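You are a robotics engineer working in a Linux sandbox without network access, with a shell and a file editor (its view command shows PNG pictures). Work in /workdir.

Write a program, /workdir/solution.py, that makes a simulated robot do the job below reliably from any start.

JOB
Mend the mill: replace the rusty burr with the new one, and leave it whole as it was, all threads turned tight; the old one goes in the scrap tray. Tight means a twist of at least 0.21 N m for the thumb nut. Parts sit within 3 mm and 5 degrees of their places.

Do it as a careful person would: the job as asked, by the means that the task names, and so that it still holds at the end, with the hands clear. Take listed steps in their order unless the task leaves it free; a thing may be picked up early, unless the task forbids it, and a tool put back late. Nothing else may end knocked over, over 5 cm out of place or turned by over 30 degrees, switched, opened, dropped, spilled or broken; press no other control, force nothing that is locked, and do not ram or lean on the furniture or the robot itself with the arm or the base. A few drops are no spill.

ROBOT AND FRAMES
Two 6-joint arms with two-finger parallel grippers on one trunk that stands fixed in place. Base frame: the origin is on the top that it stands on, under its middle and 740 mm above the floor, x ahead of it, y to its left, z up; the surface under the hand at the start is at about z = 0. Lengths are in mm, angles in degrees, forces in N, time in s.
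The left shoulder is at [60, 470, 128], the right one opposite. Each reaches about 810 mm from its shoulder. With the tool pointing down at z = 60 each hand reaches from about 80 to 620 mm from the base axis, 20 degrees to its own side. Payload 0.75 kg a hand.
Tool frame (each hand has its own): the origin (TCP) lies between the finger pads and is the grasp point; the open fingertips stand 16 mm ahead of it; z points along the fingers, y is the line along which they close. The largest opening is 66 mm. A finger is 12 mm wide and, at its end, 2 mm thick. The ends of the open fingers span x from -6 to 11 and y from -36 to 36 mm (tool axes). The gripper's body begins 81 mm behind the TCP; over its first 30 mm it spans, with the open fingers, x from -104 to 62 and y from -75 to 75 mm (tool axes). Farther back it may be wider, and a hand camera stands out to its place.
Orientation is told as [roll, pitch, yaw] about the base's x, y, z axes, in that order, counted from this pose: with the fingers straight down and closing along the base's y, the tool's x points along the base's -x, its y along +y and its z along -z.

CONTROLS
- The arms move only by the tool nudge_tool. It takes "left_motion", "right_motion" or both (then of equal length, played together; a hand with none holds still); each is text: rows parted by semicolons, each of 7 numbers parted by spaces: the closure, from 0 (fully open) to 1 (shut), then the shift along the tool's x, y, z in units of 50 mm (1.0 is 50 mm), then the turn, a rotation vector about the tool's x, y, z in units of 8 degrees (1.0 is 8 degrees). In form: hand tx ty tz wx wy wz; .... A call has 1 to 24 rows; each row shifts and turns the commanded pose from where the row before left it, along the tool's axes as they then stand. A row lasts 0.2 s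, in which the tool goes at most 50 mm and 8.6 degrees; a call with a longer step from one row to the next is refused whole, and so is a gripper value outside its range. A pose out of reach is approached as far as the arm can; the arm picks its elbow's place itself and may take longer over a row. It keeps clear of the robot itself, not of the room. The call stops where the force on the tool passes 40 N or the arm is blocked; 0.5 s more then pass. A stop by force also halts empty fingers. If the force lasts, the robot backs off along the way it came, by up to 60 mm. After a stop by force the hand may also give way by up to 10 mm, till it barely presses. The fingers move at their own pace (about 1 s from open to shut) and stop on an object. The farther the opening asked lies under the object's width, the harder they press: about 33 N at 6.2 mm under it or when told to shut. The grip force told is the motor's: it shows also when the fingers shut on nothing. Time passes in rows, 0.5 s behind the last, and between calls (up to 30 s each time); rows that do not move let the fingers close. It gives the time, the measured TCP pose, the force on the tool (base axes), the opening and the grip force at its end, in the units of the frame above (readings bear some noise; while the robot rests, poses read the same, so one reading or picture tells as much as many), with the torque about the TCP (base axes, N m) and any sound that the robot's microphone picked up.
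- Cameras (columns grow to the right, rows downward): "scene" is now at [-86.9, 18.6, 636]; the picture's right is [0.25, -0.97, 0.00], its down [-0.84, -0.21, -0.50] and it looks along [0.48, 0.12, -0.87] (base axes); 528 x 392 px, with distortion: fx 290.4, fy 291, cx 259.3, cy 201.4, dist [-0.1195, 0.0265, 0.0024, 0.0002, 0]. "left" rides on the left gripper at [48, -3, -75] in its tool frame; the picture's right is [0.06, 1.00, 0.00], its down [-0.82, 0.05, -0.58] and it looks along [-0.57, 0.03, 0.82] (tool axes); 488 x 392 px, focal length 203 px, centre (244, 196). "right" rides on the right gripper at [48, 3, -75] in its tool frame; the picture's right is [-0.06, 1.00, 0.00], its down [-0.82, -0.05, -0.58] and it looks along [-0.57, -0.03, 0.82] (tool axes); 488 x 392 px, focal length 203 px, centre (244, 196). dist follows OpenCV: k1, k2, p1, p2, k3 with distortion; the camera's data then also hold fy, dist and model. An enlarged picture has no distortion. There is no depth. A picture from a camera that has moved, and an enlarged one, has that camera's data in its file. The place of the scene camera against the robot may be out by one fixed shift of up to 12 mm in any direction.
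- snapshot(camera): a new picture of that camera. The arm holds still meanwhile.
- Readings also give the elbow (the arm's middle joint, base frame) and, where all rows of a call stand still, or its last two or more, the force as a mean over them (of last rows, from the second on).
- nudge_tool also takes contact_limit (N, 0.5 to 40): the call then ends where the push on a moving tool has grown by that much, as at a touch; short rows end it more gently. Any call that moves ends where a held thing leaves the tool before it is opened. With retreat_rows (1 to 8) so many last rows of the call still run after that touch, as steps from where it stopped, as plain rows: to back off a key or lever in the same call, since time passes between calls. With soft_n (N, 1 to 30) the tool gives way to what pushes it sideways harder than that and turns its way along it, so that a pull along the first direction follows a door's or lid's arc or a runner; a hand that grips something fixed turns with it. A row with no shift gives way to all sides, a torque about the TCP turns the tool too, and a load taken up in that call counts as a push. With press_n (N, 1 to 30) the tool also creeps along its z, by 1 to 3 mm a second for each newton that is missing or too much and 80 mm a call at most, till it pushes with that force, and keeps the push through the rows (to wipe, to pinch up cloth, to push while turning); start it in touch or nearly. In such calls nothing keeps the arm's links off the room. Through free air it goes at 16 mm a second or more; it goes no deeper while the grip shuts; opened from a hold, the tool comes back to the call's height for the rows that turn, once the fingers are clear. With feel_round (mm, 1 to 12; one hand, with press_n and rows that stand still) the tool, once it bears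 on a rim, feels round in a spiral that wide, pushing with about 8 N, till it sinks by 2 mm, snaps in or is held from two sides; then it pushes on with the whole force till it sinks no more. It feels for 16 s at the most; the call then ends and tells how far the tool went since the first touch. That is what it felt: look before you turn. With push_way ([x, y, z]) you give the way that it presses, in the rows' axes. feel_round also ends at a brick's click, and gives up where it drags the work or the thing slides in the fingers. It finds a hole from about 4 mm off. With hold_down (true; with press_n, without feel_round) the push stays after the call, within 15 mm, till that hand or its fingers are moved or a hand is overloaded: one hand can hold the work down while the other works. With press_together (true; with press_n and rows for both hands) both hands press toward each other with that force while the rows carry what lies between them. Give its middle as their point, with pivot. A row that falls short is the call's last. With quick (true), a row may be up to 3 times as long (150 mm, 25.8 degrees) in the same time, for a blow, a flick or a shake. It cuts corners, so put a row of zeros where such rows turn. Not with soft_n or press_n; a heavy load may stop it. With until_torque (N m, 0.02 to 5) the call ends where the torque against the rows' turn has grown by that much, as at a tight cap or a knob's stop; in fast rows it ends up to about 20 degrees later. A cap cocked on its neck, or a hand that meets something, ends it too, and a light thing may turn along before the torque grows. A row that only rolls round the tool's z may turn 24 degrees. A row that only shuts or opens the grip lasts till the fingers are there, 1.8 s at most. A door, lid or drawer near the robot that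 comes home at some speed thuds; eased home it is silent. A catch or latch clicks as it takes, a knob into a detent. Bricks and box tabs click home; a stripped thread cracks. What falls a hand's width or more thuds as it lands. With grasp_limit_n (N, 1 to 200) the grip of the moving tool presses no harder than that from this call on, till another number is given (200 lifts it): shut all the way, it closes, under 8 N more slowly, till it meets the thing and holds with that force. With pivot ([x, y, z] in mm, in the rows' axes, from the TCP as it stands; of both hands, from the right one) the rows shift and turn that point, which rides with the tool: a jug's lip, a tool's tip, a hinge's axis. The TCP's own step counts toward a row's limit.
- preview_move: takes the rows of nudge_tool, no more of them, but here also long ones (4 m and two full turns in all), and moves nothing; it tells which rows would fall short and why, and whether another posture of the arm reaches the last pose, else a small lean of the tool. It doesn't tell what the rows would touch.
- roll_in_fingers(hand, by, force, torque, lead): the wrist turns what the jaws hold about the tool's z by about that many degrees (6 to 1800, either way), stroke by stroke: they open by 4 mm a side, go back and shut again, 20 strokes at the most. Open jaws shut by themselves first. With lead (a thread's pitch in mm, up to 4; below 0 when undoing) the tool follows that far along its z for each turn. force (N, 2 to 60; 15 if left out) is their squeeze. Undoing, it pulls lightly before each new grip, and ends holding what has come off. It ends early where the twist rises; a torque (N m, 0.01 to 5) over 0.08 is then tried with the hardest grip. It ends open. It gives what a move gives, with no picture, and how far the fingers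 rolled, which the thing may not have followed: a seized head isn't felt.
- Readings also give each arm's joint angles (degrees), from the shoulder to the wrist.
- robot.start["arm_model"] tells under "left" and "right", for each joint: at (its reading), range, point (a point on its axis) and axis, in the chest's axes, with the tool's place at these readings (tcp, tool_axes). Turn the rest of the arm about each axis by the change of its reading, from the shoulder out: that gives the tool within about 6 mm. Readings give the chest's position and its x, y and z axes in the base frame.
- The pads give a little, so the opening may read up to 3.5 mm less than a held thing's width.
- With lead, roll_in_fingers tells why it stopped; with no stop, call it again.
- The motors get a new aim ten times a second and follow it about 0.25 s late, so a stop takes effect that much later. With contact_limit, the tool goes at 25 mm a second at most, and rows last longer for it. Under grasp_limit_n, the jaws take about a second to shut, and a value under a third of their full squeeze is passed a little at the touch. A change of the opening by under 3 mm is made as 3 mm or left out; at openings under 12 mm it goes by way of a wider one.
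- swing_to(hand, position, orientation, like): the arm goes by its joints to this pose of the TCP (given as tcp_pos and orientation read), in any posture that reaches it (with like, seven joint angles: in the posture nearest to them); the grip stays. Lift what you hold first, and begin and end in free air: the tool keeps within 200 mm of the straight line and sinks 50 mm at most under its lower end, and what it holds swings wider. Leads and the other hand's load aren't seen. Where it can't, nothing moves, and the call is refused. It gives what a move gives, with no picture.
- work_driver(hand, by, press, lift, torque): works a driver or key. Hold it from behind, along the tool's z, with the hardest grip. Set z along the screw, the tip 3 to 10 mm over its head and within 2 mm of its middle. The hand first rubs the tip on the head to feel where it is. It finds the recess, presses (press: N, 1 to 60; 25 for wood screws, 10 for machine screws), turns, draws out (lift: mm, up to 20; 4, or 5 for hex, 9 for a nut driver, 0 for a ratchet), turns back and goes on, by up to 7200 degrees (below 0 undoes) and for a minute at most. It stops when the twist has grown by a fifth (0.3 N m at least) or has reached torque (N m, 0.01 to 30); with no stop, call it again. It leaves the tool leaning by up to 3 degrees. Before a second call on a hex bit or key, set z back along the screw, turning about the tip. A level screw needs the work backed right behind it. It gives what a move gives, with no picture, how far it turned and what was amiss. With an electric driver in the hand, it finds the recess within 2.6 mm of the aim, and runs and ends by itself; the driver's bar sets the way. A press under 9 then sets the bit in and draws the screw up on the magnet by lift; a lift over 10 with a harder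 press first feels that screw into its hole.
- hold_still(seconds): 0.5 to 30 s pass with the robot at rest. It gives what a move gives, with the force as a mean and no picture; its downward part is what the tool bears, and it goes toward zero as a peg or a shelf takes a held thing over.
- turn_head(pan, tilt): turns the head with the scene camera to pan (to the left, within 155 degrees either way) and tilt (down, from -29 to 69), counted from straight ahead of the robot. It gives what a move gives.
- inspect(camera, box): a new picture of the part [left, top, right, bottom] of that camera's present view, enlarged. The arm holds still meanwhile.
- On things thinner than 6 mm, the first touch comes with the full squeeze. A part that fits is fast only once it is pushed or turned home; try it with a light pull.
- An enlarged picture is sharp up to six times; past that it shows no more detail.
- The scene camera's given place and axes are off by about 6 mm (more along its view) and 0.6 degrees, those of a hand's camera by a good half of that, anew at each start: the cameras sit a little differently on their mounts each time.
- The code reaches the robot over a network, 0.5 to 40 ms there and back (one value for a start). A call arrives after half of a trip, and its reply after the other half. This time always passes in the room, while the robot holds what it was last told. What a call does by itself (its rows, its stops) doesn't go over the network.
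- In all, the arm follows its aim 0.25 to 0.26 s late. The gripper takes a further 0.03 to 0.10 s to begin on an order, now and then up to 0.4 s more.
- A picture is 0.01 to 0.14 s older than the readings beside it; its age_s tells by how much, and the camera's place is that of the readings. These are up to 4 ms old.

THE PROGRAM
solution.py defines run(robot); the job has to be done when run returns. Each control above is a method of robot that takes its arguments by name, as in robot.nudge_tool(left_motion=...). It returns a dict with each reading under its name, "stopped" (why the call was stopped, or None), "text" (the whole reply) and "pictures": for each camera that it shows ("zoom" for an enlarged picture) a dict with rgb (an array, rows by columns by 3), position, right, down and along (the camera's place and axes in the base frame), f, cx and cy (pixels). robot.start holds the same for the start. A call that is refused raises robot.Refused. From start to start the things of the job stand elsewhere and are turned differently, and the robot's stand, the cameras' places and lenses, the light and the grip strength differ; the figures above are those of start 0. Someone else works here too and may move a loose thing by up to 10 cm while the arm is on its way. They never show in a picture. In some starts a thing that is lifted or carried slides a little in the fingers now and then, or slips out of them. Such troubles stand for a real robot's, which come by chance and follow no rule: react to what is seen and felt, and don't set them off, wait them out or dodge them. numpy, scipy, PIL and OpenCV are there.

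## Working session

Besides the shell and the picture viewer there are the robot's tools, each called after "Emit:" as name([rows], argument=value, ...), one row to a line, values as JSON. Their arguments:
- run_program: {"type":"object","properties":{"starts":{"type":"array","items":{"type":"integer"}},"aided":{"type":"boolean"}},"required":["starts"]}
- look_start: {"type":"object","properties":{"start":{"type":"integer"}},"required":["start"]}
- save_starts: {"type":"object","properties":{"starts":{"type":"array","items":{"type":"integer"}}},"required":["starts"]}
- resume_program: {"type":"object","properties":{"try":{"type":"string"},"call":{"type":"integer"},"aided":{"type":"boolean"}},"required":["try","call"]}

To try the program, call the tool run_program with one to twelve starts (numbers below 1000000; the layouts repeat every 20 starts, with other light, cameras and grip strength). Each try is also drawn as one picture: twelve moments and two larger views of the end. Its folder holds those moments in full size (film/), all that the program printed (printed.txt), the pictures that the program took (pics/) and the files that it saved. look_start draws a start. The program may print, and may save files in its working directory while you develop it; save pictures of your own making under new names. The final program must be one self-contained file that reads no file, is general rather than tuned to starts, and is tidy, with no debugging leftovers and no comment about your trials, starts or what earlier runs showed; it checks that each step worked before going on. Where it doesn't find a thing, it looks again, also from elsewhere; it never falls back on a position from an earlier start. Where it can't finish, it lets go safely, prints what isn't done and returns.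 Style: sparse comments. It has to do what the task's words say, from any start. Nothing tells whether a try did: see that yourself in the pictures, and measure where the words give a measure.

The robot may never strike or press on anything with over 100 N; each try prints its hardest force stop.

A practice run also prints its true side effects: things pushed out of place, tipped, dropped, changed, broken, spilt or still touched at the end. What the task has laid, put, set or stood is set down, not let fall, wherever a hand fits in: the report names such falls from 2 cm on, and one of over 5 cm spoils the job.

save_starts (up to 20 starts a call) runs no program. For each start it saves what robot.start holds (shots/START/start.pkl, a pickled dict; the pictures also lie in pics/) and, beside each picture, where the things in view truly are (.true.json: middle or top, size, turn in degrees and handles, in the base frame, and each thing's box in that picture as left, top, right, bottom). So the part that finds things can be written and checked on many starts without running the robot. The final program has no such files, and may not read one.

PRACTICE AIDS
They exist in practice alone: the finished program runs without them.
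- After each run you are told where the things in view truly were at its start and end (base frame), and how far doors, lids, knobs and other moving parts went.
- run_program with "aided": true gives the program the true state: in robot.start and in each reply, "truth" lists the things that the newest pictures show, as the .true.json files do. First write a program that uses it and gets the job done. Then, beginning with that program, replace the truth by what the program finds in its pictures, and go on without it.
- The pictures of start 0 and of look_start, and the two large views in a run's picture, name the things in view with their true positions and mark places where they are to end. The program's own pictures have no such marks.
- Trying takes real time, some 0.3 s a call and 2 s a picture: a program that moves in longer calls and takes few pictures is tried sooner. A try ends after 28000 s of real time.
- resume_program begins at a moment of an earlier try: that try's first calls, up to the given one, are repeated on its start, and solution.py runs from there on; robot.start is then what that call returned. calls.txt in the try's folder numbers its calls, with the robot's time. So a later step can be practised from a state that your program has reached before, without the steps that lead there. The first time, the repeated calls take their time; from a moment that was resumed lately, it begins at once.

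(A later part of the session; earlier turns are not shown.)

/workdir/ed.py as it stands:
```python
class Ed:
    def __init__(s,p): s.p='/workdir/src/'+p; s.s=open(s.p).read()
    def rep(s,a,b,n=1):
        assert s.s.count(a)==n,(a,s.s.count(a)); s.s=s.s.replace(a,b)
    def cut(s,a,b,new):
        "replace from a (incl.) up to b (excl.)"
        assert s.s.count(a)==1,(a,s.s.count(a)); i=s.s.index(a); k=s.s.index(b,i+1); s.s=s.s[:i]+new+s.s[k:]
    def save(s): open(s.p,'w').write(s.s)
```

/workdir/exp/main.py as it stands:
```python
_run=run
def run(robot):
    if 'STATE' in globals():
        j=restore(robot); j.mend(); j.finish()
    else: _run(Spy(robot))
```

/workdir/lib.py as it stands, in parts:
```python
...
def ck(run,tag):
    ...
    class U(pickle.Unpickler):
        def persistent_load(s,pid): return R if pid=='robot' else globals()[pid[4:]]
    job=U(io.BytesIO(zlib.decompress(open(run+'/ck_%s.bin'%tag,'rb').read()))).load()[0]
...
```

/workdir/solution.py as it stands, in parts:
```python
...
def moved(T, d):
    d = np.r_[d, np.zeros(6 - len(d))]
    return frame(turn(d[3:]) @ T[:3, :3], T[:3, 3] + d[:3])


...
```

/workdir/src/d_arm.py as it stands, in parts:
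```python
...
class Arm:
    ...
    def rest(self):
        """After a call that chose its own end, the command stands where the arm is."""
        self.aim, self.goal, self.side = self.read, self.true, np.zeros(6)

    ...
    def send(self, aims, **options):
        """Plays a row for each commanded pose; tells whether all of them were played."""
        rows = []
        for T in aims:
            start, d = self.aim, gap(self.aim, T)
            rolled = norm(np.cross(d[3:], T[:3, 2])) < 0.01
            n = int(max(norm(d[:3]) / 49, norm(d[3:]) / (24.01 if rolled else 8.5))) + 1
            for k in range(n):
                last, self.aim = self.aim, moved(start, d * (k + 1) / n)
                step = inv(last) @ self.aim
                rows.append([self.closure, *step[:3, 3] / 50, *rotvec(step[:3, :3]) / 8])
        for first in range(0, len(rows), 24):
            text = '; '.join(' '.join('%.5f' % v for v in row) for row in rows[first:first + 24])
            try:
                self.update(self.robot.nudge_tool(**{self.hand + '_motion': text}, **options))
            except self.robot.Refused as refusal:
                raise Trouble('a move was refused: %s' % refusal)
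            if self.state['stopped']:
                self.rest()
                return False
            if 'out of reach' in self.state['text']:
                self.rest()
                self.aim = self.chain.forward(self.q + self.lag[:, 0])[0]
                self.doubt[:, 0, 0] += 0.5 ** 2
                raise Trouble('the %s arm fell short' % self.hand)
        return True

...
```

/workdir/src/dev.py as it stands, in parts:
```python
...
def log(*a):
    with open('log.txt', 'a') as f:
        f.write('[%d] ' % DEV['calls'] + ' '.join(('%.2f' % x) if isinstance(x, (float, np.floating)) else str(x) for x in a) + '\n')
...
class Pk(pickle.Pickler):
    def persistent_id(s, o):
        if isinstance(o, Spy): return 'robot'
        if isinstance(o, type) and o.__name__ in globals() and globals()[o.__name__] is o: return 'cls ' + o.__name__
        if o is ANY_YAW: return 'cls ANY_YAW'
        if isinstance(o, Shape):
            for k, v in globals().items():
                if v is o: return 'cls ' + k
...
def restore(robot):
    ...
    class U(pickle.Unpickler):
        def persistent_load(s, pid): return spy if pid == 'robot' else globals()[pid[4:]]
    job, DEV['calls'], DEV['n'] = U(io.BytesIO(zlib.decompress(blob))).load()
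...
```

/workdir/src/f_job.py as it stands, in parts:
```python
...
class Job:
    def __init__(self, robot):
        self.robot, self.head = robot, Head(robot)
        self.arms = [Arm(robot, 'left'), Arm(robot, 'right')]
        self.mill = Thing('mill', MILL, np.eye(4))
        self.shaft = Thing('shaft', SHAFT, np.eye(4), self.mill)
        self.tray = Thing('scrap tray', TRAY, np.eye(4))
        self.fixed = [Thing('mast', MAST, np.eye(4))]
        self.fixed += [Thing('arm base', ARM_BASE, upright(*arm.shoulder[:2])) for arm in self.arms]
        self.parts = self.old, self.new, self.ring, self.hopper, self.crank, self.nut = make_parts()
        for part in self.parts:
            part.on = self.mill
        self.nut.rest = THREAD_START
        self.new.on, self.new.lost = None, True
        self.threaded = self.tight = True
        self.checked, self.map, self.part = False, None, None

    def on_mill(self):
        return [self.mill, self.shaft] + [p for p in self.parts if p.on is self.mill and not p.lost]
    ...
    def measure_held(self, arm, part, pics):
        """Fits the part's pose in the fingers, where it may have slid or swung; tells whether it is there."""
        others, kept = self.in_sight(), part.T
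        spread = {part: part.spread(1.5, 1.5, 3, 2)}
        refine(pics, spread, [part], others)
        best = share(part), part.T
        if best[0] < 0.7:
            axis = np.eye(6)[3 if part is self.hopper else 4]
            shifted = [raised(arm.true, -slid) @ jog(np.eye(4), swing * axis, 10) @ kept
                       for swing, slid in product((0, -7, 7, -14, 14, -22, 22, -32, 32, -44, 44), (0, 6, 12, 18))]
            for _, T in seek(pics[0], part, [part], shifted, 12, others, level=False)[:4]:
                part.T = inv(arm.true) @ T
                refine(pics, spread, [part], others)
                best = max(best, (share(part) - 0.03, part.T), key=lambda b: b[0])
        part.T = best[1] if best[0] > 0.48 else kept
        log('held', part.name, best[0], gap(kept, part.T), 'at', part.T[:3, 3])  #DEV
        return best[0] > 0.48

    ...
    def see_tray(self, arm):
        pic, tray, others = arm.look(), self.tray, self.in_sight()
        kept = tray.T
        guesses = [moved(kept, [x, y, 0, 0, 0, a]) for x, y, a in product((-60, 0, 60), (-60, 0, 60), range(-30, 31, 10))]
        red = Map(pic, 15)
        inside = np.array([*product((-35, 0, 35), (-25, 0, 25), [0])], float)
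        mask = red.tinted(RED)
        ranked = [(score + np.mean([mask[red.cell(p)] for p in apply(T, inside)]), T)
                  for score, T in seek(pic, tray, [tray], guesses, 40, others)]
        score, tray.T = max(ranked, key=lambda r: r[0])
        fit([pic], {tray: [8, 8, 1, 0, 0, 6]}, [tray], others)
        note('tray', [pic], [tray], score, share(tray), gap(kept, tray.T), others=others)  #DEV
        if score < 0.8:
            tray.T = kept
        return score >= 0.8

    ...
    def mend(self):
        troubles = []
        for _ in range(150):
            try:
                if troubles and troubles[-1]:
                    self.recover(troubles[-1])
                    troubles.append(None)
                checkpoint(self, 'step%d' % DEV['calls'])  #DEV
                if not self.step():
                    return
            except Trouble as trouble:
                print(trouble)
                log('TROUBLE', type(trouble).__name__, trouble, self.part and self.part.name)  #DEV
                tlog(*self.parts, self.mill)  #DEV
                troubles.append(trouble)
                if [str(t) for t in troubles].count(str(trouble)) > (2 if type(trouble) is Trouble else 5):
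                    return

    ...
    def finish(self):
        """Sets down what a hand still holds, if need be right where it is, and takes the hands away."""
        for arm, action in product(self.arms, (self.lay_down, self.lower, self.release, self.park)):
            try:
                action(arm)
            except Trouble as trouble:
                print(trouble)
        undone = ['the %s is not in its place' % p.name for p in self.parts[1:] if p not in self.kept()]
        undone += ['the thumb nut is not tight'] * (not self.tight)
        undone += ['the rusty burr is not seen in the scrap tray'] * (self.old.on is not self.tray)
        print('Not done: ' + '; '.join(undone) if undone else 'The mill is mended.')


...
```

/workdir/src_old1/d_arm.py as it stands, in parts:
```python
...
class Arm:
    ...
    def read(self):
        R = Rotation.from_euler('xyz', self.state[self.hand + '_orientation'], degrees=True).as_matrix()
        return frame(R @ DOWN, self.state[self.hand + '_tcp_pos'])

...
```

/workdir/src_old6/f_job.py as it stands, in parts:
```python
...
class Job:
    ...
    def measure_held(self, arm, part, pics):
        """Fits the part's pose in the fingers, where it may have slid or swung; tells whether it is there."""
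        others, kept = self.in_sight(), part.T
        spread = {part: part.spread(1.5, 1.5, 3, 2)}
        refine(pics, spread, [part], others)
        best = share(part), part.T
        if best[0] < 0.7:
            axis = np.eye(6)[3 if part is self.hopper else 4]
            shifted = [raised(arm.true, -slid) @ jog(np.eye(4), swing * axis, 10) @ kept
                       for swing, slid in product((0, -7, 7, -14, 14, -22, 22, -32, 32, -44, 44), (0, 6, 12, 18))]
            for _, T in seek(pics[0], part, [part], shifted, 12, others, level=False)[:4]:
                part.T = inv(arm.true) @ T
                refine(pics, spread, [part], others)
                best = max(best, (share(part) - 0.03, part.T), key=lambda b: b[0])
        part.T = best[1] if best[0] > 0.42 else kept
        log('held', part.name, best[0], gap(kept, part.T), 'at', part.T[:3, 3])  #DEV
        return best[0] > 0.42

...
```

```bash
cd /workdir && cat > e1.py <<'E'
from ed import Ed
e=Ed('f_job.py')
e.rep("best[0] > 0.48","best[0] > 0.42",2)
e.save()
E
python3 e1.py; mkdir -p src_old7 && cp src/*.py src_old7/; cat build.py; cat src/a_geom.py src/e_table.py
```

```text
import sys,glob,re,pickle,zlib,base64,io
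# usage: build.py final | build.py main.py [run_dir checkpoint]
parts=sorted(glob.glob('src/[a-z]_*.py'))
src=''.join(open(p).read() for p in parts)
if sys.argv[1]=='final':
    src=''.join(l for l in src.splitlines(True) if '#DEV' not in l)
    open('solution.py','w').write(src)
else:
    src+='\n'+open('src/dev.py').read()
    if len(sys.argv)>2:
        blob=open(f'{sys.argv[2]}/ck_{sys.argv[3]}.bin','rb').read()
        st=pickle.load(open(f'{sys.argv[2]}/start.pkl','rb'))
        src+='\nSTATE=%r\n'%base64.b64encode(zlib.compress(pickle.dumps((st,blob)))).decode()
        print([l for l in open(f'{sys.argv[2]}/log.txt') if 'CHECKPOINT '+sys.argv[3].replace('_',' ')+' real' in l])
    src+='\n'+open('exp/common.py').read()+'\n'+open(sys.argv[1]).read()
    open('solution.py','w').write(src)
compile(src,'solution.py','exec')
"""Replaces the rusty burr of a coffee mill with the new one and puts the mill together again."""
from itertools import product

import cv2
import numpy as np
from scipy.optimize import least_squares
from scipy.spatial.transform import Rotation

DOWN = np.diag([-1.0, 1.0, -1.0])
UP = np.array([0.0, 0.0, 1.0])


class Trouble(Exception):
    """A step that could not be done."""


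class Slip(Trouble):
    """A part is not where it should be, in the fingers or out of them."""


class Stuck(Trouble):
    """A part does not move along the shaft."""


class Awkward(Trouble):
    """A part needs another grip than the one that was chosen."""


class Astray(Trouble):
    """The mill or the tray has been moved."""


# ---------------------------------------------------------------- geometry (mm, degrees)

def frame(R=None, p=(0, 0, 0)):
    T = np.eye(4)
    if R is not None:
        T[:3, :3] = R
    T[:3, 3] = p
    return T


def inv(T):
    return frame(T[:3, :3].T, -T[:3, :3].T @ T[:3, 3])


def apply(T, P):
    return np.asarray(P, float) @ T[:3, :3].T + T[:3, 3]


def turn(v):
    return Rotation.from_rotvec(v, degrees=True).as_matrix()


def rotvec(R):
    return Rotation.from_matrix(R).as_rotvec(degrees=True)


def unit(v):
    v = np.asarray(v, float)
    return v / np.maximum(np.linalg.norm(v, axis=-1, keepdims=True), 1e-9)


def norm(v):
    return float(np.linalg.norm(v))


def wrap(angle):
    return (angle + 180) % 360 - 180


def bearing(v):
    return float(np.degrees(np.arctan2(v[1], v[0])))


def upright(x=0.0, y=0.0, z=0.0, yaw=0.0):
    return frame(turn([0, 0, yaw]), [x, y, z])


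def tilt(T):
    return float(np.degrees(np.arccos(np.clip(T[2, 2], -1, 1))))


def hand_at(p, yaw, pitch=0.0):
    """Tool pose with the fingers down, leaning forward along the yaw by pitch."""
    return frame(turn([0, 0, yaw]) @ turn([0, -pitch, 0]) @ DOWN, p)


def gap(A, B):
    """Shift and turn from A to B, in the outer frame's axes."""
    return np.r_[B[:3, 3] - A[:3, 3], rotvec(B[:3, :3] @ A[:3, :3].T)]


def moved(T, d):
    d = np.r_[d, np.zeros(6 - len(d))]
    return frame(turn(d[3:]) @ T[:3, :3], T[:3, 3] + d[:3])


def raised(T, dz):
    return moved(T, [0, 0, dz])


def erect(T, height=0.0):
    """T set upright about the point at that height on its z."""
    return upright(*apply(T, [0, 0, height]) - [0, 0, height], bearing(T[:3, 0]))


def jog(T, d, height=0.0):
    """T shifted and turned in its own axes, about the point at that height on its z."""
    R, pivot = turn(d[3:]), np.array([0, 0, height])
    return T @ frame(R, d[:3] + pivot - R @ pivot)


class Shape:
    """A body as a turned profile and boxes, with the edges that show in a picture."""

    def __init__(self, profile=(), boxes=(), circles=(), sides=(), lines=(), rods=(), mid=0.0, from_below=()):
        self.profile, self.boxes, self.mid = profile, boxes, mid
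        self.circles, self.sides, self.lines, self.rods = circles, sides, lines, rods
        self.from_below = from_below or circles

    def edges(self, eye, scale):
        """Rows of point and tangent, about five pixels apart."""
        out = [np.zeros((0, 6))]

        def line(a, b):
            n = int(np.clip(norm(b - a) * scale / 5, 2, 80))
            out.append(np.c_[a + (np.arange(n)[:, None] + 0.5) / n * (b - a), np.tile(unit(b - a), (n, 1))])

        for r, z, *centre in self.circles if eye[2] > 0 else self.from_below:
            n = int(np.clip(2 * np.pi * r * scale / 5, 16, 200))
            c, s = np.cos(np.arange(n) * 2 * np.pi / n), np.sin(np.arange(n) * 2 * np.pi / n)
            out.append(np.c_[r * c + sum(centre), r * s, np.full(n, z), -s, c, np.zeros(n)])
        for r0, z0, r1, z1, *centre in self.sides:
            axis = np.array([sum(centre), 0.0])
            q = (r0 + (r1 - r0) * (eye[2] - z0) / (z1 - z0)) / max(norm(eye[:2] - axis), 1e-6)
            for sign in (-1, 1) if abs(q) < 0.98 else ():
                a = np.radians(bearing(eye[:2] - axis)) + sign * np.arccos(q)
                u = np.array([np.cos(a), np.sin(a)])
                line(np.r_[axis + r0 * u, z0], np.r_[axis + r1 * u, z1])
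        for a, b in self.lines:
            line(np.array(a, float), np.array(b, float))
        for a, b, r, n1, n2 in self.rods:
            n = unit(np.cross(b - a, a - eye))
            n *= np.sign(n @ (n1 + n2))
            if min(n @ n1, n @ n2) > 0:
                line(a + r * n, b + r * n)
        return np.vstack(out)

    def hides(self, eye, P):
        d = P - eye
        end = 1 - 1.2 / np.linalg.norm(d, axis=1)
        d = np.where(np.abs(d) < 1e-9, 1e-9, d)
        hit = np.zeros(len(P), bool)
        for (r0, z0), (r1, z1) in zip(self.profile[:-1], self.profile[1:]):
            if z0 == z1:
                t = (z0 - eye[2]) / d[:, 2]
                r = np.hypot(eye[0] + t * d[:, 0], eye[1] + t * d[:, 1])
                hit |= (t > 0) & (t < end) & (r > min(r0, r1)) & (r < max(r0, r1))
                continue
            slope = (r1 - r0) / (z1 - z0)
            r = r0 + slope * (eye[2] - z0)
            a = d[:, 0] ** 2 + d[:, 1] ** 2 - (slope * d[:, 2]) ** 2 + 1e-12
            b = d[:, :2] @ eye[:2] - slope * d[:, 2] * r
            disc = b * b - a * (eye[:2] @ eye[:2] - r * r)
            for sign in (-1, 1):
                t = (-b + sign * np.sqrt(np.abs(disc))) / a
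                z = eye[2] + t * d[:, 2]
                hit |= (disc > 0) & (t > 0) & (t < end) & (z > min(z0, z1)) & (z < max(z0, z1))
        for low, high in self.boxes:
            ta, tb = (np.array(low) - eye) / d, (np.array(high) - eye) / d
            t0, t1 = np.minimum(ta, tb).max(1), np.maximum(ta, tb).min(1)
            hit |= (t0 < t1) & (t0 > 0) & (t0 < end)
        return hit

    def distance(self, P):
        """How near the nearest of the points comes to the body."""
        out = [np.maximum(np.array(low) - P, P - high).max(1) for low, high in self.boxes]
        if self.profile:
            r, z = np.array(self.profile).T
            out.append(np.max([np.hypot(P[:, 0], P[:, 1]) - r.max(), z.min() - P[:, 2], P[:, 2] - z.max()], 0))
        return float(np.min(out))

    def extent(self, T):
        """The lowest and the highest z of the body at that pose."""
        z = [apply(T, corners(box))[:, 2] for box in self.boxes]
        z += [T[2, 3] + T[2, 2] * h + np.array([-r, r]) * norm(T[2, :2]) for r, h in self.profile]
        return float(np.concatenate(z).min()), float(np.concatenate(z).max())


def corners(box):
    return np.array(list(product(*zip(*box))), float)


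def lattice(box):
    return np.array(list(product(*np.linspace(*box, 3).T)))


def slab(half, z0, z1, r):
    """The rounded long edges of a square plate."""
    rods, h = [], half - r
    for k in range(4):
        R = turn([0, 0, 90 * k])
        for z, up in ((z1 - r, 1), (z0 + r, -1)):
            rods.append((R @ [h, 3 - h, z], R @ [h, h - 3, z], r, R[:, 0], np.array([0, 0, up])))
    return rods


def square(half, z, half_y=None):
    c = [(sx * half, sy * (half_y or half), z) for sx, sy in ((1, 1), (-1, 1), (-1, -1), (1, -1))]
    return list(zip(c, c[1:] + c[:1]))


def finger_edges(width):
    lines = []
    for side in (-1, 1):
        a, b, c, d, e = ([x, side * (width / 2 - 0.13 + y), z] for x, y, z in
                         ((14.3, 15.9, -15), (8.9, 1.5, 15), (8.9, 0, 15), (-1.1, 0, 15), (-19.4, 5.2, -35)))
        lines += [(a, b), (c, d), (d, e)]
    return Shape(lines=lines)


def finger_bulk(width):
    boxes, y = [], width / 2 - 0.8
    for x0, x1, thick, z0, z1 in ((-5, 11.5, 7.5, 6, 16), (-9, 13.5, 13, -4, 6), (-13, 15, 18, -15, -4),
                                  (-21, 19, 28, -35, -15), (-32, 24, 50, -70, -35)):
        boxes += [((x0, y, z0), (x1, y + thick, z1)), ((x0, -y - thick, z0), (x1, -y, z1))]
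    return Shape(boxes=boxes)



# ---------------------------------------------------------------- the table, seen from above

class Map:
    """A picture laid flat at a height: where the table is bare, and what stands out on it."""

    CELL = 3.0

    def __init__(self, pic, z=0.0):
        self.xy = np.stack(np.meshgrid(np.arange(-200, 700, self.CELL), np.arange(-800, 800, self.CELL),
                                       indexing='ij'), -1)
        uv = pic.project(np.dstack([self.xy, np.full(self.xy.shape[:2], z)])).astype(np.float32)
        self.seen = pic.inside(uv) & (cv2.remap(pic.rgb.max(2), uv, None, cv2.INTER_NEAREST) > 0)
        rgb = cv2.remap(pic.img, uv, None, cv2.INTER_LINEAR)
        self.hue, self.colour, self.light = shades(rgb / white_of(rgb[self.seen]))
        steep = cv2.morphologyEx(self.light, cv2.MORPH_GRADIENT, np.ones((3, 3)))
        self.bare = self.seen & (self.colour < 0.16) & (self.light > 0.5) & (steep < 0.09)
        self.room = self.depth(self.bare)
        self.top = self.depth(self.depth(self.room < 45) < 45 + 150) > 150

    def depth(self, mask):
        """How far each cell lies inside the mask."""
        return np.minimum(cv2.distanceTransform(mask.astype(np.uint8), cv2.DIST_L2, 5), 999) * self.CELL

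    def cell(self, p):
        index = np.round((np.asarray(p)[:2] - self.xy[0, 0]) / self.CELL).astype(int)
        return tuple(np.clip(index, 0, np.array(self.seen.shape) - 1))

    def tinted(self, tint):
        return self.seen & tinted((self.hue, self.colour, self.light), tint)

    def tray(self):
        mask = cv2.morphologyEx(self.tinted(RED).astype(np.uint8), cv2.MORPH_CLOSE, np.ones((5, 5)))
        count, label, stats, _ = cv2.connectedComponentsWithStats(mask)
        for k in np.flatnonzero(stats[:, cv2.CC_STAT_AREA] * self.CELL ** 2 > 7000):
            centre, size, yaw = cv2.minAreaRect(self.xy[label == k].astype(np.float32))
            if abs(max(size) - 122) < 18 and abs(min(size) - 102) < 18:
                return upright(*centre, 0, yaw + 90 * (size[0] < size[1]))
        return None

    def blobs(self, tint, radius):
        """Scores and places, best first, where a patch of that tint and size stands out."""
        mask = self.tinted(tint) & (self.room < 6)
        half = int(2 * radius / self.CELL)
        r = np.hypot(*np.mgrid[-half:half + 1, -half:half + 1]) * self.CELL / radius
        inner, outer = r < 0.9, (r > 1.4) & (r < 2)
        score = cv2.filter2D(mask.astype(np.float32), -1, inner / inner.sum())
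        score -= cv2.filter2D((mask | (self.light < 0.3)).astype(np.float32), -1, 1.2 * outer / outer.sum())
        found = []
        while score.max() > 0.1 and len(found) < 40:
            peak = np.unravel_index(score.argmax(), score.shape)
            found.append((float(score[peak]), self.xy[peak]))
            cv2.circle(score, (int(peak[1]), int(peak[0])), half, 0, -1)
        return found
```

```bash
cd /workdir && cat > e1.py <<'E'
from ed import Ed
e=Ed('d_arm.py')
e.rep("""            except self.robot.Refused as refusal:
""","""            except self.robot.Refused as refusal:
                self.rest()
""")
e.save()
e=Ed('f_job.py')
e.rep("""        self.checked, self.map, self.part = False, None, None
""","""        self.checked, self.map, self.part = False, None, None
        self.failures = Trouble, robot.Refused, ValueError
""")
e.rep("""            except Trouble as trouble:
                print(trouble)
                log(""","""            except self.failures as trouble:
                print(trouble)
                log(""")
e.rep("""                if [str(t) for t in troubles].count(str(trouble)) > (2 if type(trouble) is Trouble else 5):
""","""                patience = 5 if isinstance(trouble, (Slip, Stuck, Awkward, Astray)) else 2
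                if [str(t) for t in troubles].count(str(trouble)) > patience:
""")
e.rep("""                action(arm)
            except Trouble as trouble:
""","""                action(arm)
            except self.failures as trouble:
""")
e.save()
e=Ed('dev.py')
e.rep("""        if isinstance(o, Spy): return 'robot'
""","""        if isinstance(o, Spy): return 'robot'
        if isinstance(o, tuple) and len(o) == 3 and o[0] is Trouble: return 'failures'
""")
e.rep("return spy if pid == 'robot' else","return spy if pid == 'robot' else (Trouble, robot.Refused, ValueError) if pid == 'failures' else")
e.save()
s=open('lib.py').read().replace("return R if pid=='robot' else","return R if pid=='robot' else (Trouble,ValueError) if pid=='failures' else"); open('lib.py','w').write(s)
E
python3 e1.py; python3 build.py final; wc solution.py; python3 -m pyflakes solution.py 2>&1 | head; grep -n "DEV\|log(\|note(\|truth\|open(" solution.py; awk 'length>120{print FILENAME": "FNR": "length}' solution.py; grep -n "#" solution.py
python3 - <<'E'
import ast,re
s=open('/workdir/solution.py').read(); t=ast.parse(s)
names=[n.name for n in ast.walk(t) if isinstance(n,(ast.FunctionDef,ast.ClassDef))]+[x.id for n in t.body if isinstance(n,ast.Assign) for g in n.targets for x in ast.walk(g) if isinstance(x,ast.Name)]
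print('unused',[n for n in set(names) if len(re.findall(r'\b'+n+r'\b',s))<2])
import builtins
defined=set(dir(builtins))|{n.id for n in ast.walk(t) if isinstance(n,ast.Name) and isinstance(n.ctx,ast.Store)}|set(names)|{a.arg for a in ast.walk(t) if isinstance(a,ast.arg)}|{(a.asname or a.name) for a in ast.walk(t) if isinstance(a,ast.alias)}|{h.name for h in ast.walk(t) if isinstance(h,ast.ExceptHandler)}
print('undefined',{n.id for n in ast.walk(t) if isinstance(n,ast.Name)}-defined)
for f in ast.walk(t):
    if isinstance(f,ast.FunctionDef):
        st={n.id for n in ast.walk(f) if isinstance(n,ast.Name) and isinstance(n.ctx,ast.Store)}|{a.arg for a in f.args.args}; ld={n.id for n in ast.walk(f) if isinstance(n,ast.Name) and isinstance(n.ctx,ast.Load)}
        u=st-ld-{'_','self'}
        if u: print(f.name,u)
E
```

```text
 1816 10863 86457 solution.py
python3.13: No module named pyflakes
solution.py: 1510: 122
33:# ---------------------------------------------------------------- geometry (mm, degrees)
276:# ---------------------------------------------------------------- vision
278:# A tint is a range of hue, of saturation and of brightness, against the table's white.
523:# ---------------------------------------------------------------- arms
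537:        # The left arm is a mirror image of the right; its joints are counted like the right one's.
809:# ---------------------------------------------------------------- the table, seen from above
864:# ---------------------------------------------------------------- the job
980:    # ------------------------------------------------------------ moving about
1075:    # ------------------------------------------------------------ finding things
1304:    # ------------------------------------------------------------ taking and laying down
1522:    # ------------------------------------------------------------ putting parts on the shaft
1589:    # ------------------------------------------------------------ the thumb nut
1677:    # ------------------------------------------------------------ the order of the work
unused ['run']
undefined set()
tray {'count'}
```

```bash
cd /workdir && cat > e1.py <<'E'
from ed import Ed
e=Ed('e_table.py')
e.rep("count, label, stats, _ =","_, label, stats, _ =")
e.save()
e=Ed('f_job.py')
e.rep("""        guesses = [moved(kept, [x, y, 0, 0, 0, a]) for x, y, a in product((-60, 0, 60), (-60, 0, 60), range(-30, 31, 10))]
""","""        guesses = [moved(kept, [x, y, 0, 0, 0, a])
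                   for x, y, a in product((-60, 0, 60), (-60, 0, 60), range(-30, 31, 10))]
""")
e.save()
E
python3 e1.py; python3 build.py final; awk 'length>120{print FILENAME": "FNR": "length}' solution.py; cp solution.py final_v1.py; md5sum solution.py
```

```text
a8058c83a93090e8b22bb43421550396  solution.py
```

Emit:
run_program(starts=[2000,2001,2002,2003,2004,2005,2006,2007,2008,2009])

```text
start 2000: the program ran to its end; ended at 850 s after 568 calls; force stops 0; side effects: none; picture: runs/059_start2000/film.png
truly, at the start (base frame, mm): coffee mill middle [216.0, 131.0, 99.0], turned -82.0 degrees; new burr middle [223.0, 348.0, 23.0], turned 4.0 degrees; ring burr middle [216.0, 131.0, 110.0], turned -82.0 degrees; bean hopper middle [216.0, 131.0, 145.0], turned -82.0 degrees; mill crank middle [222.0, 89.0, 196.0], turned -82.0 degrees; thumb nut middle [216.0, 131.0, 196.0], turned -82.0 degrees; rusty burr middle [216.0, 131.0, 111.0], turned -82.0 degrees; mill scrap top [301.0, -48.0, 4.0], turned -77.0 degrees; small yellow t-shirt middle [298.0, -461.0, 32.0], its own corners (two of the hem, then the upper outer ends) [[219.0, -465.0, 1.0], [291.0, -457.0, 1.0], [347.0, -559.0, 1.0], [243.0, -384.0, 1.0]], the middle of its top edge [382.0, -484.0, 5.0], 21% lying open; spare part board middle [252.0, 314.0, 5.0], turned -102.0 degrees; coffee mill leaflet middle [548.0, 131.0, 133.0], turned -95.0 degrees
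truly, at the end (base frame, mm): coffee mill middle [216.0, 131.0, 99.0], turned -82.0 degrees; new burr middle [216.0, 130.0, 111.0], turned 44.0 degrees; ring burr middle [216.0, 130.0, 110.0], turned -84.0 degrees; bean hopper middle [216.0, 129.0, 145.0], turned -82.0 degrees; mill crank middle [222.0, 89.0, 196.0], turned -82.0 degrees; thumb nut middle [216.0, 131.0, 196.0], turned 125.0 degrees; rusty burr middle [299.0, -48.0, 18.0], turned -37.0 degrees; mill scrap top [301.0, -48.0, 4.0], turned -77.0 degrees; small yellow t-shirt middle [298.0, -461.0, 32.0], its own corners (two of the hem, then the upper outer ends) [[219.0, -465.0, 1.0], [291.0, -457.0, 1.0], [347.0, -559.0, 1.0], [243.0, -384.0, 1.0]], the middle of its top edge [382.0, -484.0, 5.0], 21% lying open; spare part board middle [252.0, 314.0, 5.0], turned -102.0 degrees
The mill is mended.

start 2001: the program ran to its end; ended at 796 s after 539 calls; force stops 0; side effects: none; picture: runs/059_start2001/film.png
truly, at the start (base frame, mm): coffee mill middle [260.0, 131.0, 99.0], turned -114.0 degrees; new burr middle [224.0, 358.0, 20.0], turned -106.0 degrees; ring burr middle [260.0, 131.0, 110.0], turned -114.0 degrees; bean hopper middle [260.0, 131.0, 145.0], turned -114.0 degrees; mill crank middle [243.0, 92.0, 196.0], turned -114.0 degrees; thumb nut middle [260.0, 131.0, 196.0], turned -114.0 degrees; rusty burr middle [260.0, 131.0, 111.0], turned -114.0 degrees; mill scrap top [307.0, -73.0, 4.0], turned -74.0 degrees; small yellow t-shirt middle [298.0, -461.0, 32.0], its own corners (two of the hem, then the upper outer ends) [[219.0, -465.0, 1.0], [291.0, -457.0, 1.0], [347.0, -559.0, 1.0], [243.0, -384.0, 1.0]], the middle of its top edge [382.0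, -484.0, 5.0], 21% lying open; coffee mill leaflet middle [514.0, 192.0, 133.0], turned -94.0 degrees; spare part board middle [255.0, 306.0, 5.0], turned -87.0 degrees
truly, at the end (base frame, mm): coffee mill middle [260.0, 131.0, 99.0], turned -114.0 degrees; new burr middle [260.0, 131.0, 111.0], turned 64.0 degrees; ring burr middle [260.0, 130.0, 110.0], turned -62.0 degrees; bean hopper middle [262.0, 130.0, 145.0], turned -120.0 degrees; mill crank middle [243.0, 92.0, 196.0], turned -115.0 degrees; thumb nut middle [260.0, 131.0, 196.0], turned 76.0 degrees; rusty burr middle [307.0, -72.0, 18.0], turned -105.0 degrees; mill scrap top [308.0, -72.0, 4.0], turned -74.0 degrees; small yellow t-shirt middle [298.0, -461.0, 32.0], its own corners (two of the hem, then the upper outer ends) [[219.0, -465.0, 1.0], [291.0, -457.0, 1.0], [347.0, -559.0, 1.0], [243.0, -384.0, 1.0]], the middle of its top edge [382.0, -484.0, 5.0], 21% lying open; spare part board middle [255.0, 306.0, 5.0], turned -87.0 degrees; coffee mill leaflet middle [514.0, 192.0, 133.0], turned -94.0 degrees
the ring burr needs another grip
The mill is mended.

start 2002: the program ran to its end; ended at 869 s after 578 calls; force stops 0; side effects: none; picture: runs/059_start2002/film.png
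truly, at the start (base frame, mm): coffee mill middle [195.0, -5.0, 99.0], turned -64.0 degrees; new burr middle [351.0, 196.0, 20.0], turned -45.0 degrees; ring burr middle [195.0, -5.0, 110.0], turned -64.0 degrees; bean hopper middle [195.0, -5.0, 145.0], turned -64.0 degrees; mill crank middle [214.0, -43.0, 196.0], turned -64.0 degrees; thumb nut middle [195.0, -5.0, 196.0], turned -64.0 degrees; rusty burr middle [195.0, -5.0, 111.0], turned -64.0 degrees; mill scrap top [315.0, -190.0, 4.0], turned -90.0 degrees; scrap tray middle [315.0, -190.0, 12.0], turned -90.0 degrees; spare part board middle [294.0, 220.0, 5.0], turned -90.0 degrees; coffee mill leaflet middle [577.0, 3.0, 133.0], turned -102.0 degrees
truly, at the end (base frame, mm): coffee mill middle [195.0, -5.0, 99.0], turned -64.0 degrees; new burr middle [195.0, -5.0, 111.0], turned -106.0 degrees; ring burr middle [194.0, -4.0, 110.0], turned -66.0 degrees; bean hopper middle [194.0, -4.0, 145.0], turned -66.0 degrees; mill crank middle [214.0, -43.0, 196.0], turned -65.0 degrees; thumb nut middle [195.0, -5.0, 196.0], turned 163.0 degrees; rusty burr middle [314.0, -189.0, 18.0], turned -123.0 degrees; mill scrap top [316.0, -189.0, 4.0], turned -90.0 degrees; small yellow t-shirt middle [348.0, -561.0, 32.0], its own corners (two of the hem, then the upper outer ends) [[269.0, -565.0, 1.0], [341.0, -557.0, 1.0], [397.0, -659.0, 1.0], [293.0, -484.0, 1.0]], the middle of its top edge [432.0, -583.0, 5.0], 21% lying open; spare part board middle [294.0, 221.0, 5.0], turned -90.0 degrees; scrap tray middle [316.0, -189.0, 12.0], turned -90.0 degrees
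The mill is mended.

start 2003: the program ran to its end; ended at 737 s after 527 calls; force stops 0; side effects: none; picture: runs/059_start2003/film.png
truly, at the start (base frame, mm): coffee mill middle [317.0, 96.0, 99.0], turned -74.0 degrees; new burr middle [256.0, 286.0, 23.0], turned -53.0 degrees; ring burr middle [317.0, 96.0, 110.0], turned -74.0 degrees; bean hopper middle [317.0, 96.0, 145.0], turned -74.0 degrees; mill crank middle [328.0, 55.0, 196.0], turned -74.0 degrees; thumb nut middle [317.0, 96.0, 196.0], turned -74.0 degrees; rusty burr middle [317.0, 96.0, 111.0], turned -74.0 degrees; mill scrap top [326.0, -88.0, 4.0], turned -94.0 degrees; small yellow t-shirt middle [348.0, -461.0, 32.0], its own corners (two of the hem, then the upper outer ends) [[269.0, -465.0, 1.0], [341.0, -457.0, 1.0], [397.0, -559.0, 1.0], [293.0, -384.0, 1.0]], the middle of its top edge [432.0, -484.0, 5.0], 21% lying open; spare part board middle [295.0, 320.0, 5.0], turned -90.0 degrees; coffee mill leaflet middle [595.0, 24.0, 133.0], turned -83.0 degrees; scrap tray middle [326.0, -88.0, 12.0], turned -94.0 degrees
truly, at the end (base frame, mm): coffee mill middle [317.0, 96.0, 99.0], turned -74.0 degrees; new burr middle [317.0, 96.0, 111.0], turned -56.0 degrees; ring burr middle [316.0, 95.0, 110.0], turned -76.0 degrees; bean hopper middle [316.0, 95.0, 145.0], turned -77.0 degrees; mill crank middle [328.0, 56.0, 196.0], turned -75.0 degrees; thumb nut middle [317.0, 96.0, 196.0], turned -161.0 degrees; rusty burr middle [323.0, -88.0, 18.0], turned -46.0 degrees; mill scrap top [326.0, -88.0, 4.0], turned -94.0 degrees; small yellow t-shirt middle [348.0, -461.0, 32.0], its own corners (two of the hem, then the upper outer ends) [[269.0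, -465.0, 1.0], [341.0, -457.0, 1.0], [397.0, -559.0, 1.0], [293.0, -384.0, 1.0]], the middle of its top edge [432.0, -484.0, 5.0], 21% lying open; spare part board middle [295.0, 320.0, 5.0], turned -90.0 degrees
The mill is mended.

start 2004: the program ran to its end; ended at 928 s after 566 calls; force stops 0; side effects: none; picture: runs/059_start2004/film.png
truly, at the start (base frame, mm): coffee mill middle [208.0, -21.0, 99.0], turned -67.0 degrees; new burr middle [292.0, 152.0, 23.0], turned 14.0 degrees; ring burr middle [208.0, -21.0, 110.0], turned -67.0 degrees; bean hopper middle [208.0, -21.0, 145.0], turned -67.0 degrees; mill crank middle [224.0, -59.0, 196.0], turned -67.0 degrees; thumb nut middle [208.0, -21.0, 196.0], turned -67.0 degrees; rusty burr middle [208.0, -21.0, 111.0], turned -67.0 degrees; mill scrap top [340.0, -211.0, 4.0], turned -71.0 degrees; scrap tray middle [340.0, -211.0, 12.0], turned -71.0 degrees; coffee mill leaflet middle [556.0, -159.0, 133.0], turned -96.0 degrees; spare part board middle [295.0, 170.0, 5.0], turned -90.0 degrees
truly, at the end (base frame, mm): coffee mill middle [208.0, -21.0, 99.0], turned -67.0 degrees; new burr middle [208.0, -21.0, 111.0], turned -9.0 degrees; ring burr middle [208.0, -21.0, 110.0], turned 33.0 degrees; bean hopper middle [209.0, -20.0, 145.0], turned -61.0 degrees; mill crank middle [224.0, -60.0, 196.0], turned -67.0 degrees; thumb nut middle [208.0, -21.0, 196.0], turned 143.0 degrees; rusty burr middle [341.0, -211.0, 18.0], turned -84.0 degrees; mill scrap top [341.0, -210.0, 4.0], turned -71.0 degrees; small yellow t-shirt middle [348.0, -611.0, 32.0], its own corners (two of the hem, then the upper outer ends) [[269.0, -615.0, 1.0], [341.0, -607.0, 1.0],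 [397.0, -709.0, 1.0], [294.0, -534.0, 1.0]], the middle of its top edge [432.0, -633.0, 5.0], 21% lying open; scrap tray middle [341.0, -210.0, 12.0], turned -71.0 degrees; spare part board middle [295.0, 170.0, 5.0], turned -90.0 degrees
The mill is mended.

start 2005: the program ran to its end; ended at 1002 s after 652 calls; force stops 0; side effects: none; picture: runs/059_start2005/film.png
truly, at the start (base frame, mm): coffee mill middle [180.0, 74.0, 99.0], turned -95.0 degrees; new burr middle [229.0, 230.0, 23.0], turned -61.0 degrees; ring burr middle [180.0, 74.0, 110.0], turned -95.0 degrees; bean hopper middle [180.0, 74.0, 145.0], turned -95.0 degrees; mill crank middle [176.0, 32.0, 196.0], turned -95.0 degrees; thumb nut middle [180.0, 74.0, 196.0], turned -95.0 degrees; rusty burr middle [180.0, 74.0, 111.0], turned -95.0 degrees; mill scrap top [248.0, -124.0, 4.0], turned -95.0 degrees; small yellow t-shirt middle [298.0, -561.0, 32.0], its own corners (two of the hem, then the upper outer ends) [[219.0, -565.0, 1.0], [291.0, -557.0, 1.0], [347.0, -659.0, 1.0], [243.0, -484.0, 1.0]], the middle of its top edge [382.0, -584.0, 5.0], 21% lying open; spare part board middle [264.0, 236.0, 5.0], turned -87.0 degrees; coffee mill leaflet middle [525.0, -85.0, 133.0], turned -101.0 degrees
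truly, at the end (base frame, mm): coffee mill middle [180.0, 73.0, 99.0], turned -95.0 degrees; new burr middle [180.0, 73.0, 111.0], turned -69.0 degrees; ring burr middle [179.0, 72.0, 110.0], turned -94.0 degrees; bean hopper middle [179.0, 71.0, 145.0], turned -94.0 degrees; mill crank middle [176.0, 31.0, 196.0], turned -96.0 degrees; thumb nut middle [180.0, 73.0, 196.0], turned 123.0 degrees; rusty burr middle [248.0, -123.0, 18.0], turned -84.0 degrees; mill scrap top [248.0, -124.0, 4.0], turned -95.0 degrees; small yellow t-shirt middle [298.0, -561.0, 32.0], its own corners (two of the hem, then the upper outer ends) [[219.0, -565.0, 1.0], [291.0, -557.0, 1.0], [347.0, -659.0, 1.0], [243.0, -484.0, 1.0]], the middle of its top edge [382.0, -584.0, 5.0], 21% lying open; spare part board middle [264.0, 236.0, 5.0], turned -87.0 degrees; scrap tray middle [248.0, -124.0, 12.0], turned -95.0 degrees
The mill is mended.

start 2006: the program ran to its end; ended at 871 s after 586 calls; force stops 0; side effects: none; picture: runs/059_start2006/film.png
truly, at the start (base frame, mm): coffee mill middle [238.0, -47.0, 99.0], turned -139.0 degrees; new burr middle [305.0, 113.0, 20.0], turned 65.0 degrees; ring burr middle [238.0, -47.0, 110.0], turned -139.0 degrees; bean hopper middle [238.0, -47.0, 145.0], turned -139.0 degrees; mill crank middle [206.0, -75.0, 196.0], turned -139.0 degrees; thumb nut middle [238.0, -47.0, 196.0], turned -139.0 degrees; rusty burr middle [238.0, -47.0, 111.0], turned -139.0 degrees; mill scrap top [311.0, -239.0, 4.0], turned -91.0 degrees; scrap tray middle [311.0, -239.0, 12.0], turned -91.0 degrees; small yellow t-shirt middle [348.0, -611.0, 32.0], its own corners (two of the hem, then the upper outer ends) [[269.0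, -615.0, 1.0], [341.0, -607.0, 1.0], [397.0, -709.0, 1.0], [293.0, -534.0, 1.0]], the middle of its top edge [432.0, -634.0, 5.0], 21% lying open; spare part board middle [296.0, 168.0, 5.0], turned -85.0 degrees
truly, at the end (base frame, mm): coffee mill middle [238.0, -47.0, 99.0], turned -139.0 degrees; new burr middle [238.0, -47.0, 111.0], turned 87.0 degrees; ring burr middle [238.0, -46.0, 110.0], turned -137.0 degrees; bean hopper middle [239.0, -46.0, 145.0], turned -132.0 degrees; mill crank middle [205.0, -74.0, 196.0], turned -141.0 degrees; thumb nut middle [238.0, -47.0, 196.0], turned 120.0 degrees; rusty burr middle [311.0, -241.0, 18.0], turned 159.0 degrees; mill scrap top [311.0, -242.0, 4.0], turned -91.0 degrees; small yellow t-shirt middle [348.0, -611.0, 32.0], its own corners (two of the hem, then the upper outer ends) [[269.0, -615.0, 1.0], [341.0, -607.0, 1.0], [397.0, -709.0, 1.0], [293.0, -534.0, 1.0]], the middle of its top edge [432.0, -634.0, 5.0], 21% lying open; scrap tray middle [311.0, -242.0, 12.0], turned -91.0 degrees; spare part board middle [296.0, 169.0, 5.0], turned -85.0 degrees
The mill is mended.

start 2007: the program ran to its end; ended at 401 s after 261 calls; force stops 1, the hardest at 48 N; side effects: none; picture: runs/059_start2007/film.png
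truly, at the start (base frame, mm): coffee mill middle [304.0, -29.0, 99.0], turned -83.0 degrees; new burr middle [264.0, 202.0, 20.0], turned -50.0 degrees; ring burr middle [304.0, -29.0, 110.0], turned -83.0 degrees; bean hopper middle [304.0, -29.0, 145.0], turned -83.0 degrees; mill crank middle [309.0, -71.0, 196.0], turned -83.0 degrees; thumb nut middle [304.0, -29.0, 196.0], turned -83.0 degrees; rusty burr middle [304.0, -29.0, 111.0], turned -83.0 degrees; mill scrap top [315.0, -190.0, 4.0], turned -90.0 degrees; scrap tray middle [315.0, -190.0, 12.0], turned -90.0 degrees; coffee mill leaflet middle [537.0, -29.0, 133.0], turned -96.0 degrees; spare part board middle [325.0, 210.0, 5.0], turned -104.0 degrees
truly, at the end (base frame, mm): coffee mill middle [304.0, -29.0, 99.0], turned -83.0 degrees; new burr middle [264.0, 202.0, 20.0], turned -50.0 degrees; ring burr middle [303.0, -30.0, 110.0], turned -80.0 degrees; bean hopper middle [322.0, -23.0, 145.0], turned -73.0 degrees; mill crank middle [282.0, -402.0, 14.0], turned 18.0 degrees; thumb nut middle [385.0, -330.0, 8.0], turned 132.0 degrees; rusty burr middle [304.0, -29.0, 111.0], turned -83.0 degrees; mill scrap top [315.0, -190.0, 4.0], turned -90.0 degrees; small yellow t-shirt middle [348.0, -561.0, 32.0], its own corners (two of the hem, then the upper outer ends) [[269.0, -565.0, 1.0], [341.0, -557.0, 1.0], [397.0, -659.0, 1.0], [293.0, -484.0, 1.0]], the middle of its top edge [432.0, -584.0, 5.0], 21% lying open; scrap tray middle [315.0, -190.0, 12.0], turned -90.0 degrees; spare part board middle [325.0, 210.0, 5.0], turned -104.0 degrees
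stopped in row 20 (right hand): the held thing left the tool; the commanded pose is now the measured one
stopped in row 5 (right hand): the held thing left the tool; the commanded pose is now the measured one
the right arm did not get there
the right arm did not get there
stopped in row 5 (right hand): the force on the tool passed its limit at 48 N (the readings are from after the stop); the commanded pose is now the measured one
the right arm did not get there
Not done: the new burr is not in its place; the ring burr is not in its place; the hopper is not in its place; the crank is not in its place; the thumb nut is not in its place; the thumb nut is not tight; the rusty burr is not seen in the scrap tray

start 2008: the program ran to its end; ended at 911 s after 618 calls; force stops 0; side effects: none; picture: runs/059_start2008/film.png
truly, at the start (base frame, mm): coffee mill middle [229.0, 107.0, 99.0], turned -98.0 degrees; new burr middle [222.0, 277.0, 23.0], turned -8.0 degrees; ring burr middle [229.0, 107.0, 110.0], turned -98.0 degrees; bean hopper middle [229.0, 107.0, 145.0], turned -98.0 degrees; mill crank middle [224.0, 65.0, 196.0], turned -98.0 degrees; thumb nut middle [229.0, 107.0, 196.0], turned -98.0 degrees; rusty burr middle [229.0, 107.0, 111.0], turned -98.0 degrees; mill scrap top [291.0, -74.0, 4.0], turned -71.0 degrees; small yellow t-shirt middle [298.0, -461.0, 32.0], its own corners (two of the hem, then the upper outer ends) [[219.0, -465.0, 1.0], [291.0, -457.0, 1.0], [347.0, -559.0, 1.0], [243.0, -384.0, 1.0]], the middle of its top edge [382.0, -484.0, 5.0], 21% lying open; spare part board middle [245.0, 320.0, 5.0], turned -90.0 degrees; coffee mill leaflet middle [526.0, 169.0, 133.0], turned -88.0 degrees
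truly, at the end (base frame, mm): coffee mill middle [230.0, 108.0, 99.0], turned -98.0 degrees; new burr middle [230.0, 107.0, 111.0], turned 4.0 degrees; ring burr middle [229.0, 107.0, 110.0], turned -102.0 degrees; bean hopper middle [229.0, 107.0, 145.0], turned -101.0 degrees; mill crank middle [224.0, 66.0, 196.0], turned -98.0 degrees; thumb nut middle [230.0, 108.0, 196.0], turned 63.0 degrees; rusty burr middle [290.0, -74.0, 18.0], turned -52.0 degrees; mill scrap top [291.0, -74.0, 4.0], turned -71.0 degrees; small yellow t-shirt middle [298.0, -461.0, 32.0], its own corners (two of the hem, then the upper outer ends) [[219.0, -465.0, 1.0], [291.0, -457.0, 1.0], [347.0, -559.0, 1.0], [243.0, -384.0, 1.0]], the middle of its top edge [382.0, -484.0, 5.0], 21% lying open; spare part board middle [245.0, 320.0, 5.0], turned -90.0 degrees; coffee mill leaflet middle [526.0, 169.0, 133.0], turned -88.0 degrees
the thumb nut is not where it was
The mill is mended.

start 2009: the program ran to its end; ended at 815 s after 560 calls; force stops 0; side effects: none; picture: runs/059_start2009/film.png
truly, at the start (base frame, mm): coffee mill middle [303.0, 64.0, 99.0], turned -69.0 degrees; new burr middle [244.0, 222.0, 14.0], turned -33.0 degrees; ring burr middle [303.0, 64.0, 110.0], turned -69.0 degrees; bean hopper middle [303.0, 64.0, 145.0], turned -69.0 degrees; mill crank middle [318.0, 24.0, 196.0], turned -69.0 degrees; thumb nut middle [303.0, 64.0, 196.0], turned -69.0 degrees; rusty burr middle [303.0, 64.0, 111.0], turned -69.0 degrees; mill scrap top [340.0, -138.0, 4.0], turned -94.0 degrees; scrap tray middle [340.0, -138.0, 12.0], turned -94.0 degrees; spare part board middle [349.0, 251.0, 5.0], turned -120.0 degrees; coffee mill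 leaflet middle [550.0, -40.0, 133.0], turned -85.0 degrees
truly, at the end (base frame, mm): coffee mill middle [303.0, 64.0, 99.0], turned -69.0 degrees; new burr middle [303.0, 63.0, 111.0], turned -59.0 degrees; ring burr middle [303.0, 63.0, 110.0], turned -68.0 degrees; bean hopper middle [301.0, 64.0, 145.0], turned -67.0 degrees; mill crank middle [318.0, 24.0, 196.0], turned -70.0 degrees; thumb nut middle [303.0, 64.0, 196.0], turned -167.0 degrees; rusty burr middle [338.0, -140.0, 18.0], turned -136.0 degrees; mill scrap top [340.0, -141.0, 4.0], turned -94.0 degrees; small yellow t-shirt middle [348.0, -511.0, 32.0], its own corners (two of the hem, then the upper outer ends) [[269.0, -515.0, 1.0], [341.0, -507.0, 1.0], [397.0, -609.0, 1.0], [293.0, -434.0, 1.0]], the middle of its top edge [432.0, -533.0, 5.0], 21% lying open; spare part board middle [349.0, 251.0, 5.0], turned -120.0 degrees; scrap tray middle [340.0, -141.0, 12.0], turned -94.0 degrees
The mill is mended.
```

View /workdir/runs/059_start2007/film.png

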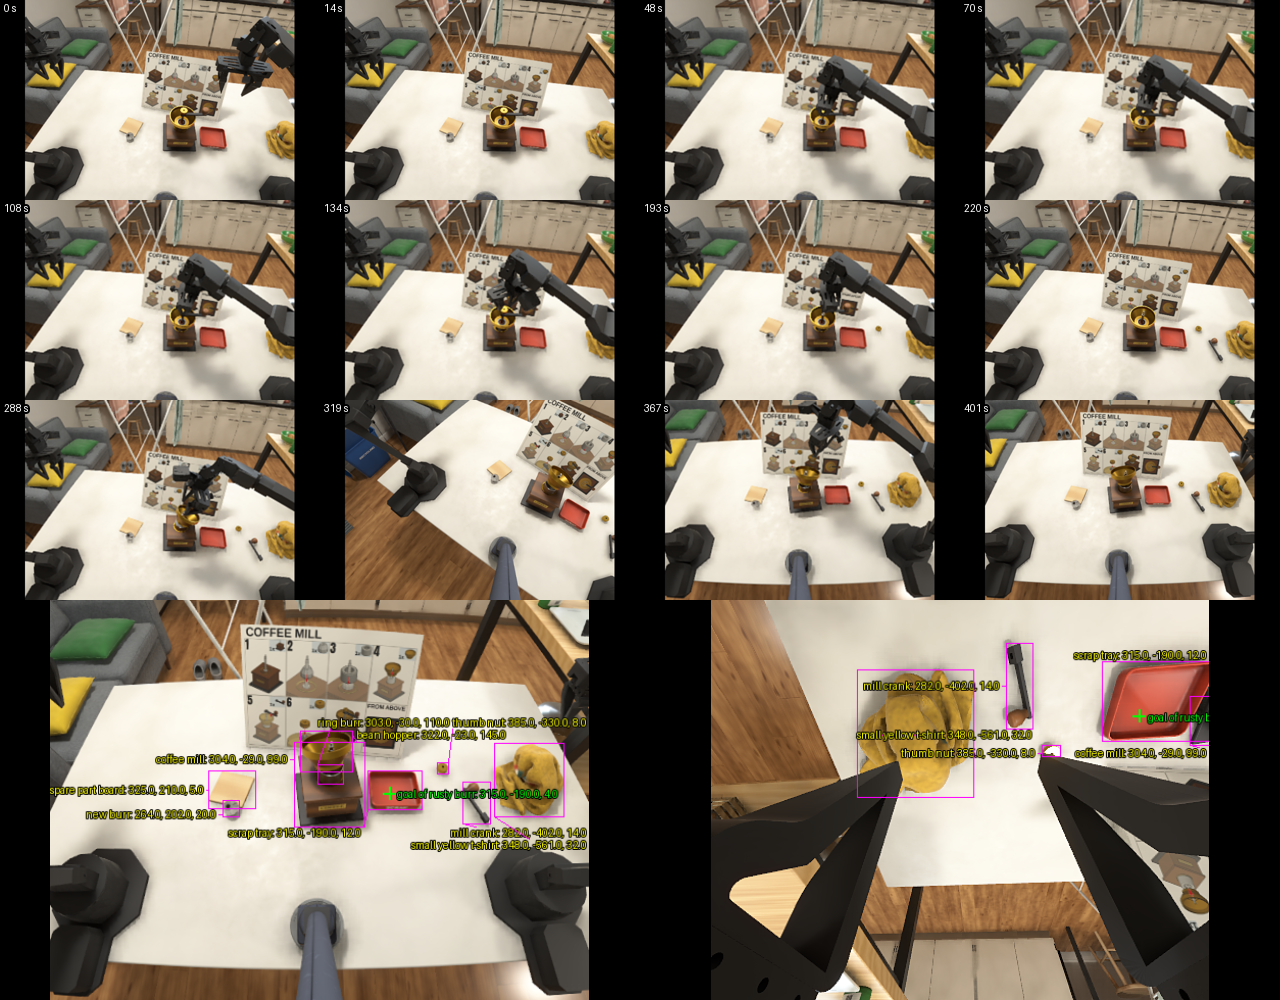

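```bash
cd /workdir && python3 build.py exp/main.py && ls runs/059_start2007 && ls runs/059_start2007/pics | tail -30 | tr '\n' ' ' && sed -n '140,262p' runs/059_start2007/calls.txt | cut -c1-70 | awk 'NR%4==0' | head -40
```

```text
calls.txt
film
film.png
pics
printed.txt
solution.py
265_zoom.json 265_zoom.png 267_right.json 267_right.png 268_zoom.json 268_zoom.png 269_zoom.json 269_zoom.png 270_zoom.json 270_zoom.png 273_right.json 273_right.png 274_zoom.json 274_zoom.png 276_right.json 276_right.png 277_zoom.json 277_zoom.png 278_right.json 278_right.png 279_zoom.json 279_zoom.png 281_right.json 281_right.png 282_zoom.json 282_zoom.png 283_right.json 283_right.png 284_zoom.json 284_zoom.png 143 233.1 s nudge_tool
147 237.6 s nudge_tool
151 244.4 s nudge_tool
155 252.3 s nudge_tool
159 254.8 s inspect
163 269.1 s nudge_tool
167 271.6 s snapshot
171 275.2 s nudge_tool
175 280.7 s nudge_tool
179 287.5 s nudge_tool
183 290.0 s snapshot
187 293.6 s nudge_tool
191 299.2 s nudge_tool
195 308.2 s nudge_tool
199 310.0 s inspect
203 318.7 s turn_head
207 322.9 s inspect
211 328.4 s inspect
215 334.6 s inspect
219 341.4 s snapshot
223 348.4 s turn_head
227 352.3 s inspect
231 360.0 s inspect
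235 364.6 s inspect
239 373.9 s snapshot
243 376.4 s inspect
247 378.9 s snapshot
251 381.5 s nudge_tool
255 386.4 s nudge_tool
259 396.8 s nudge_tool
```

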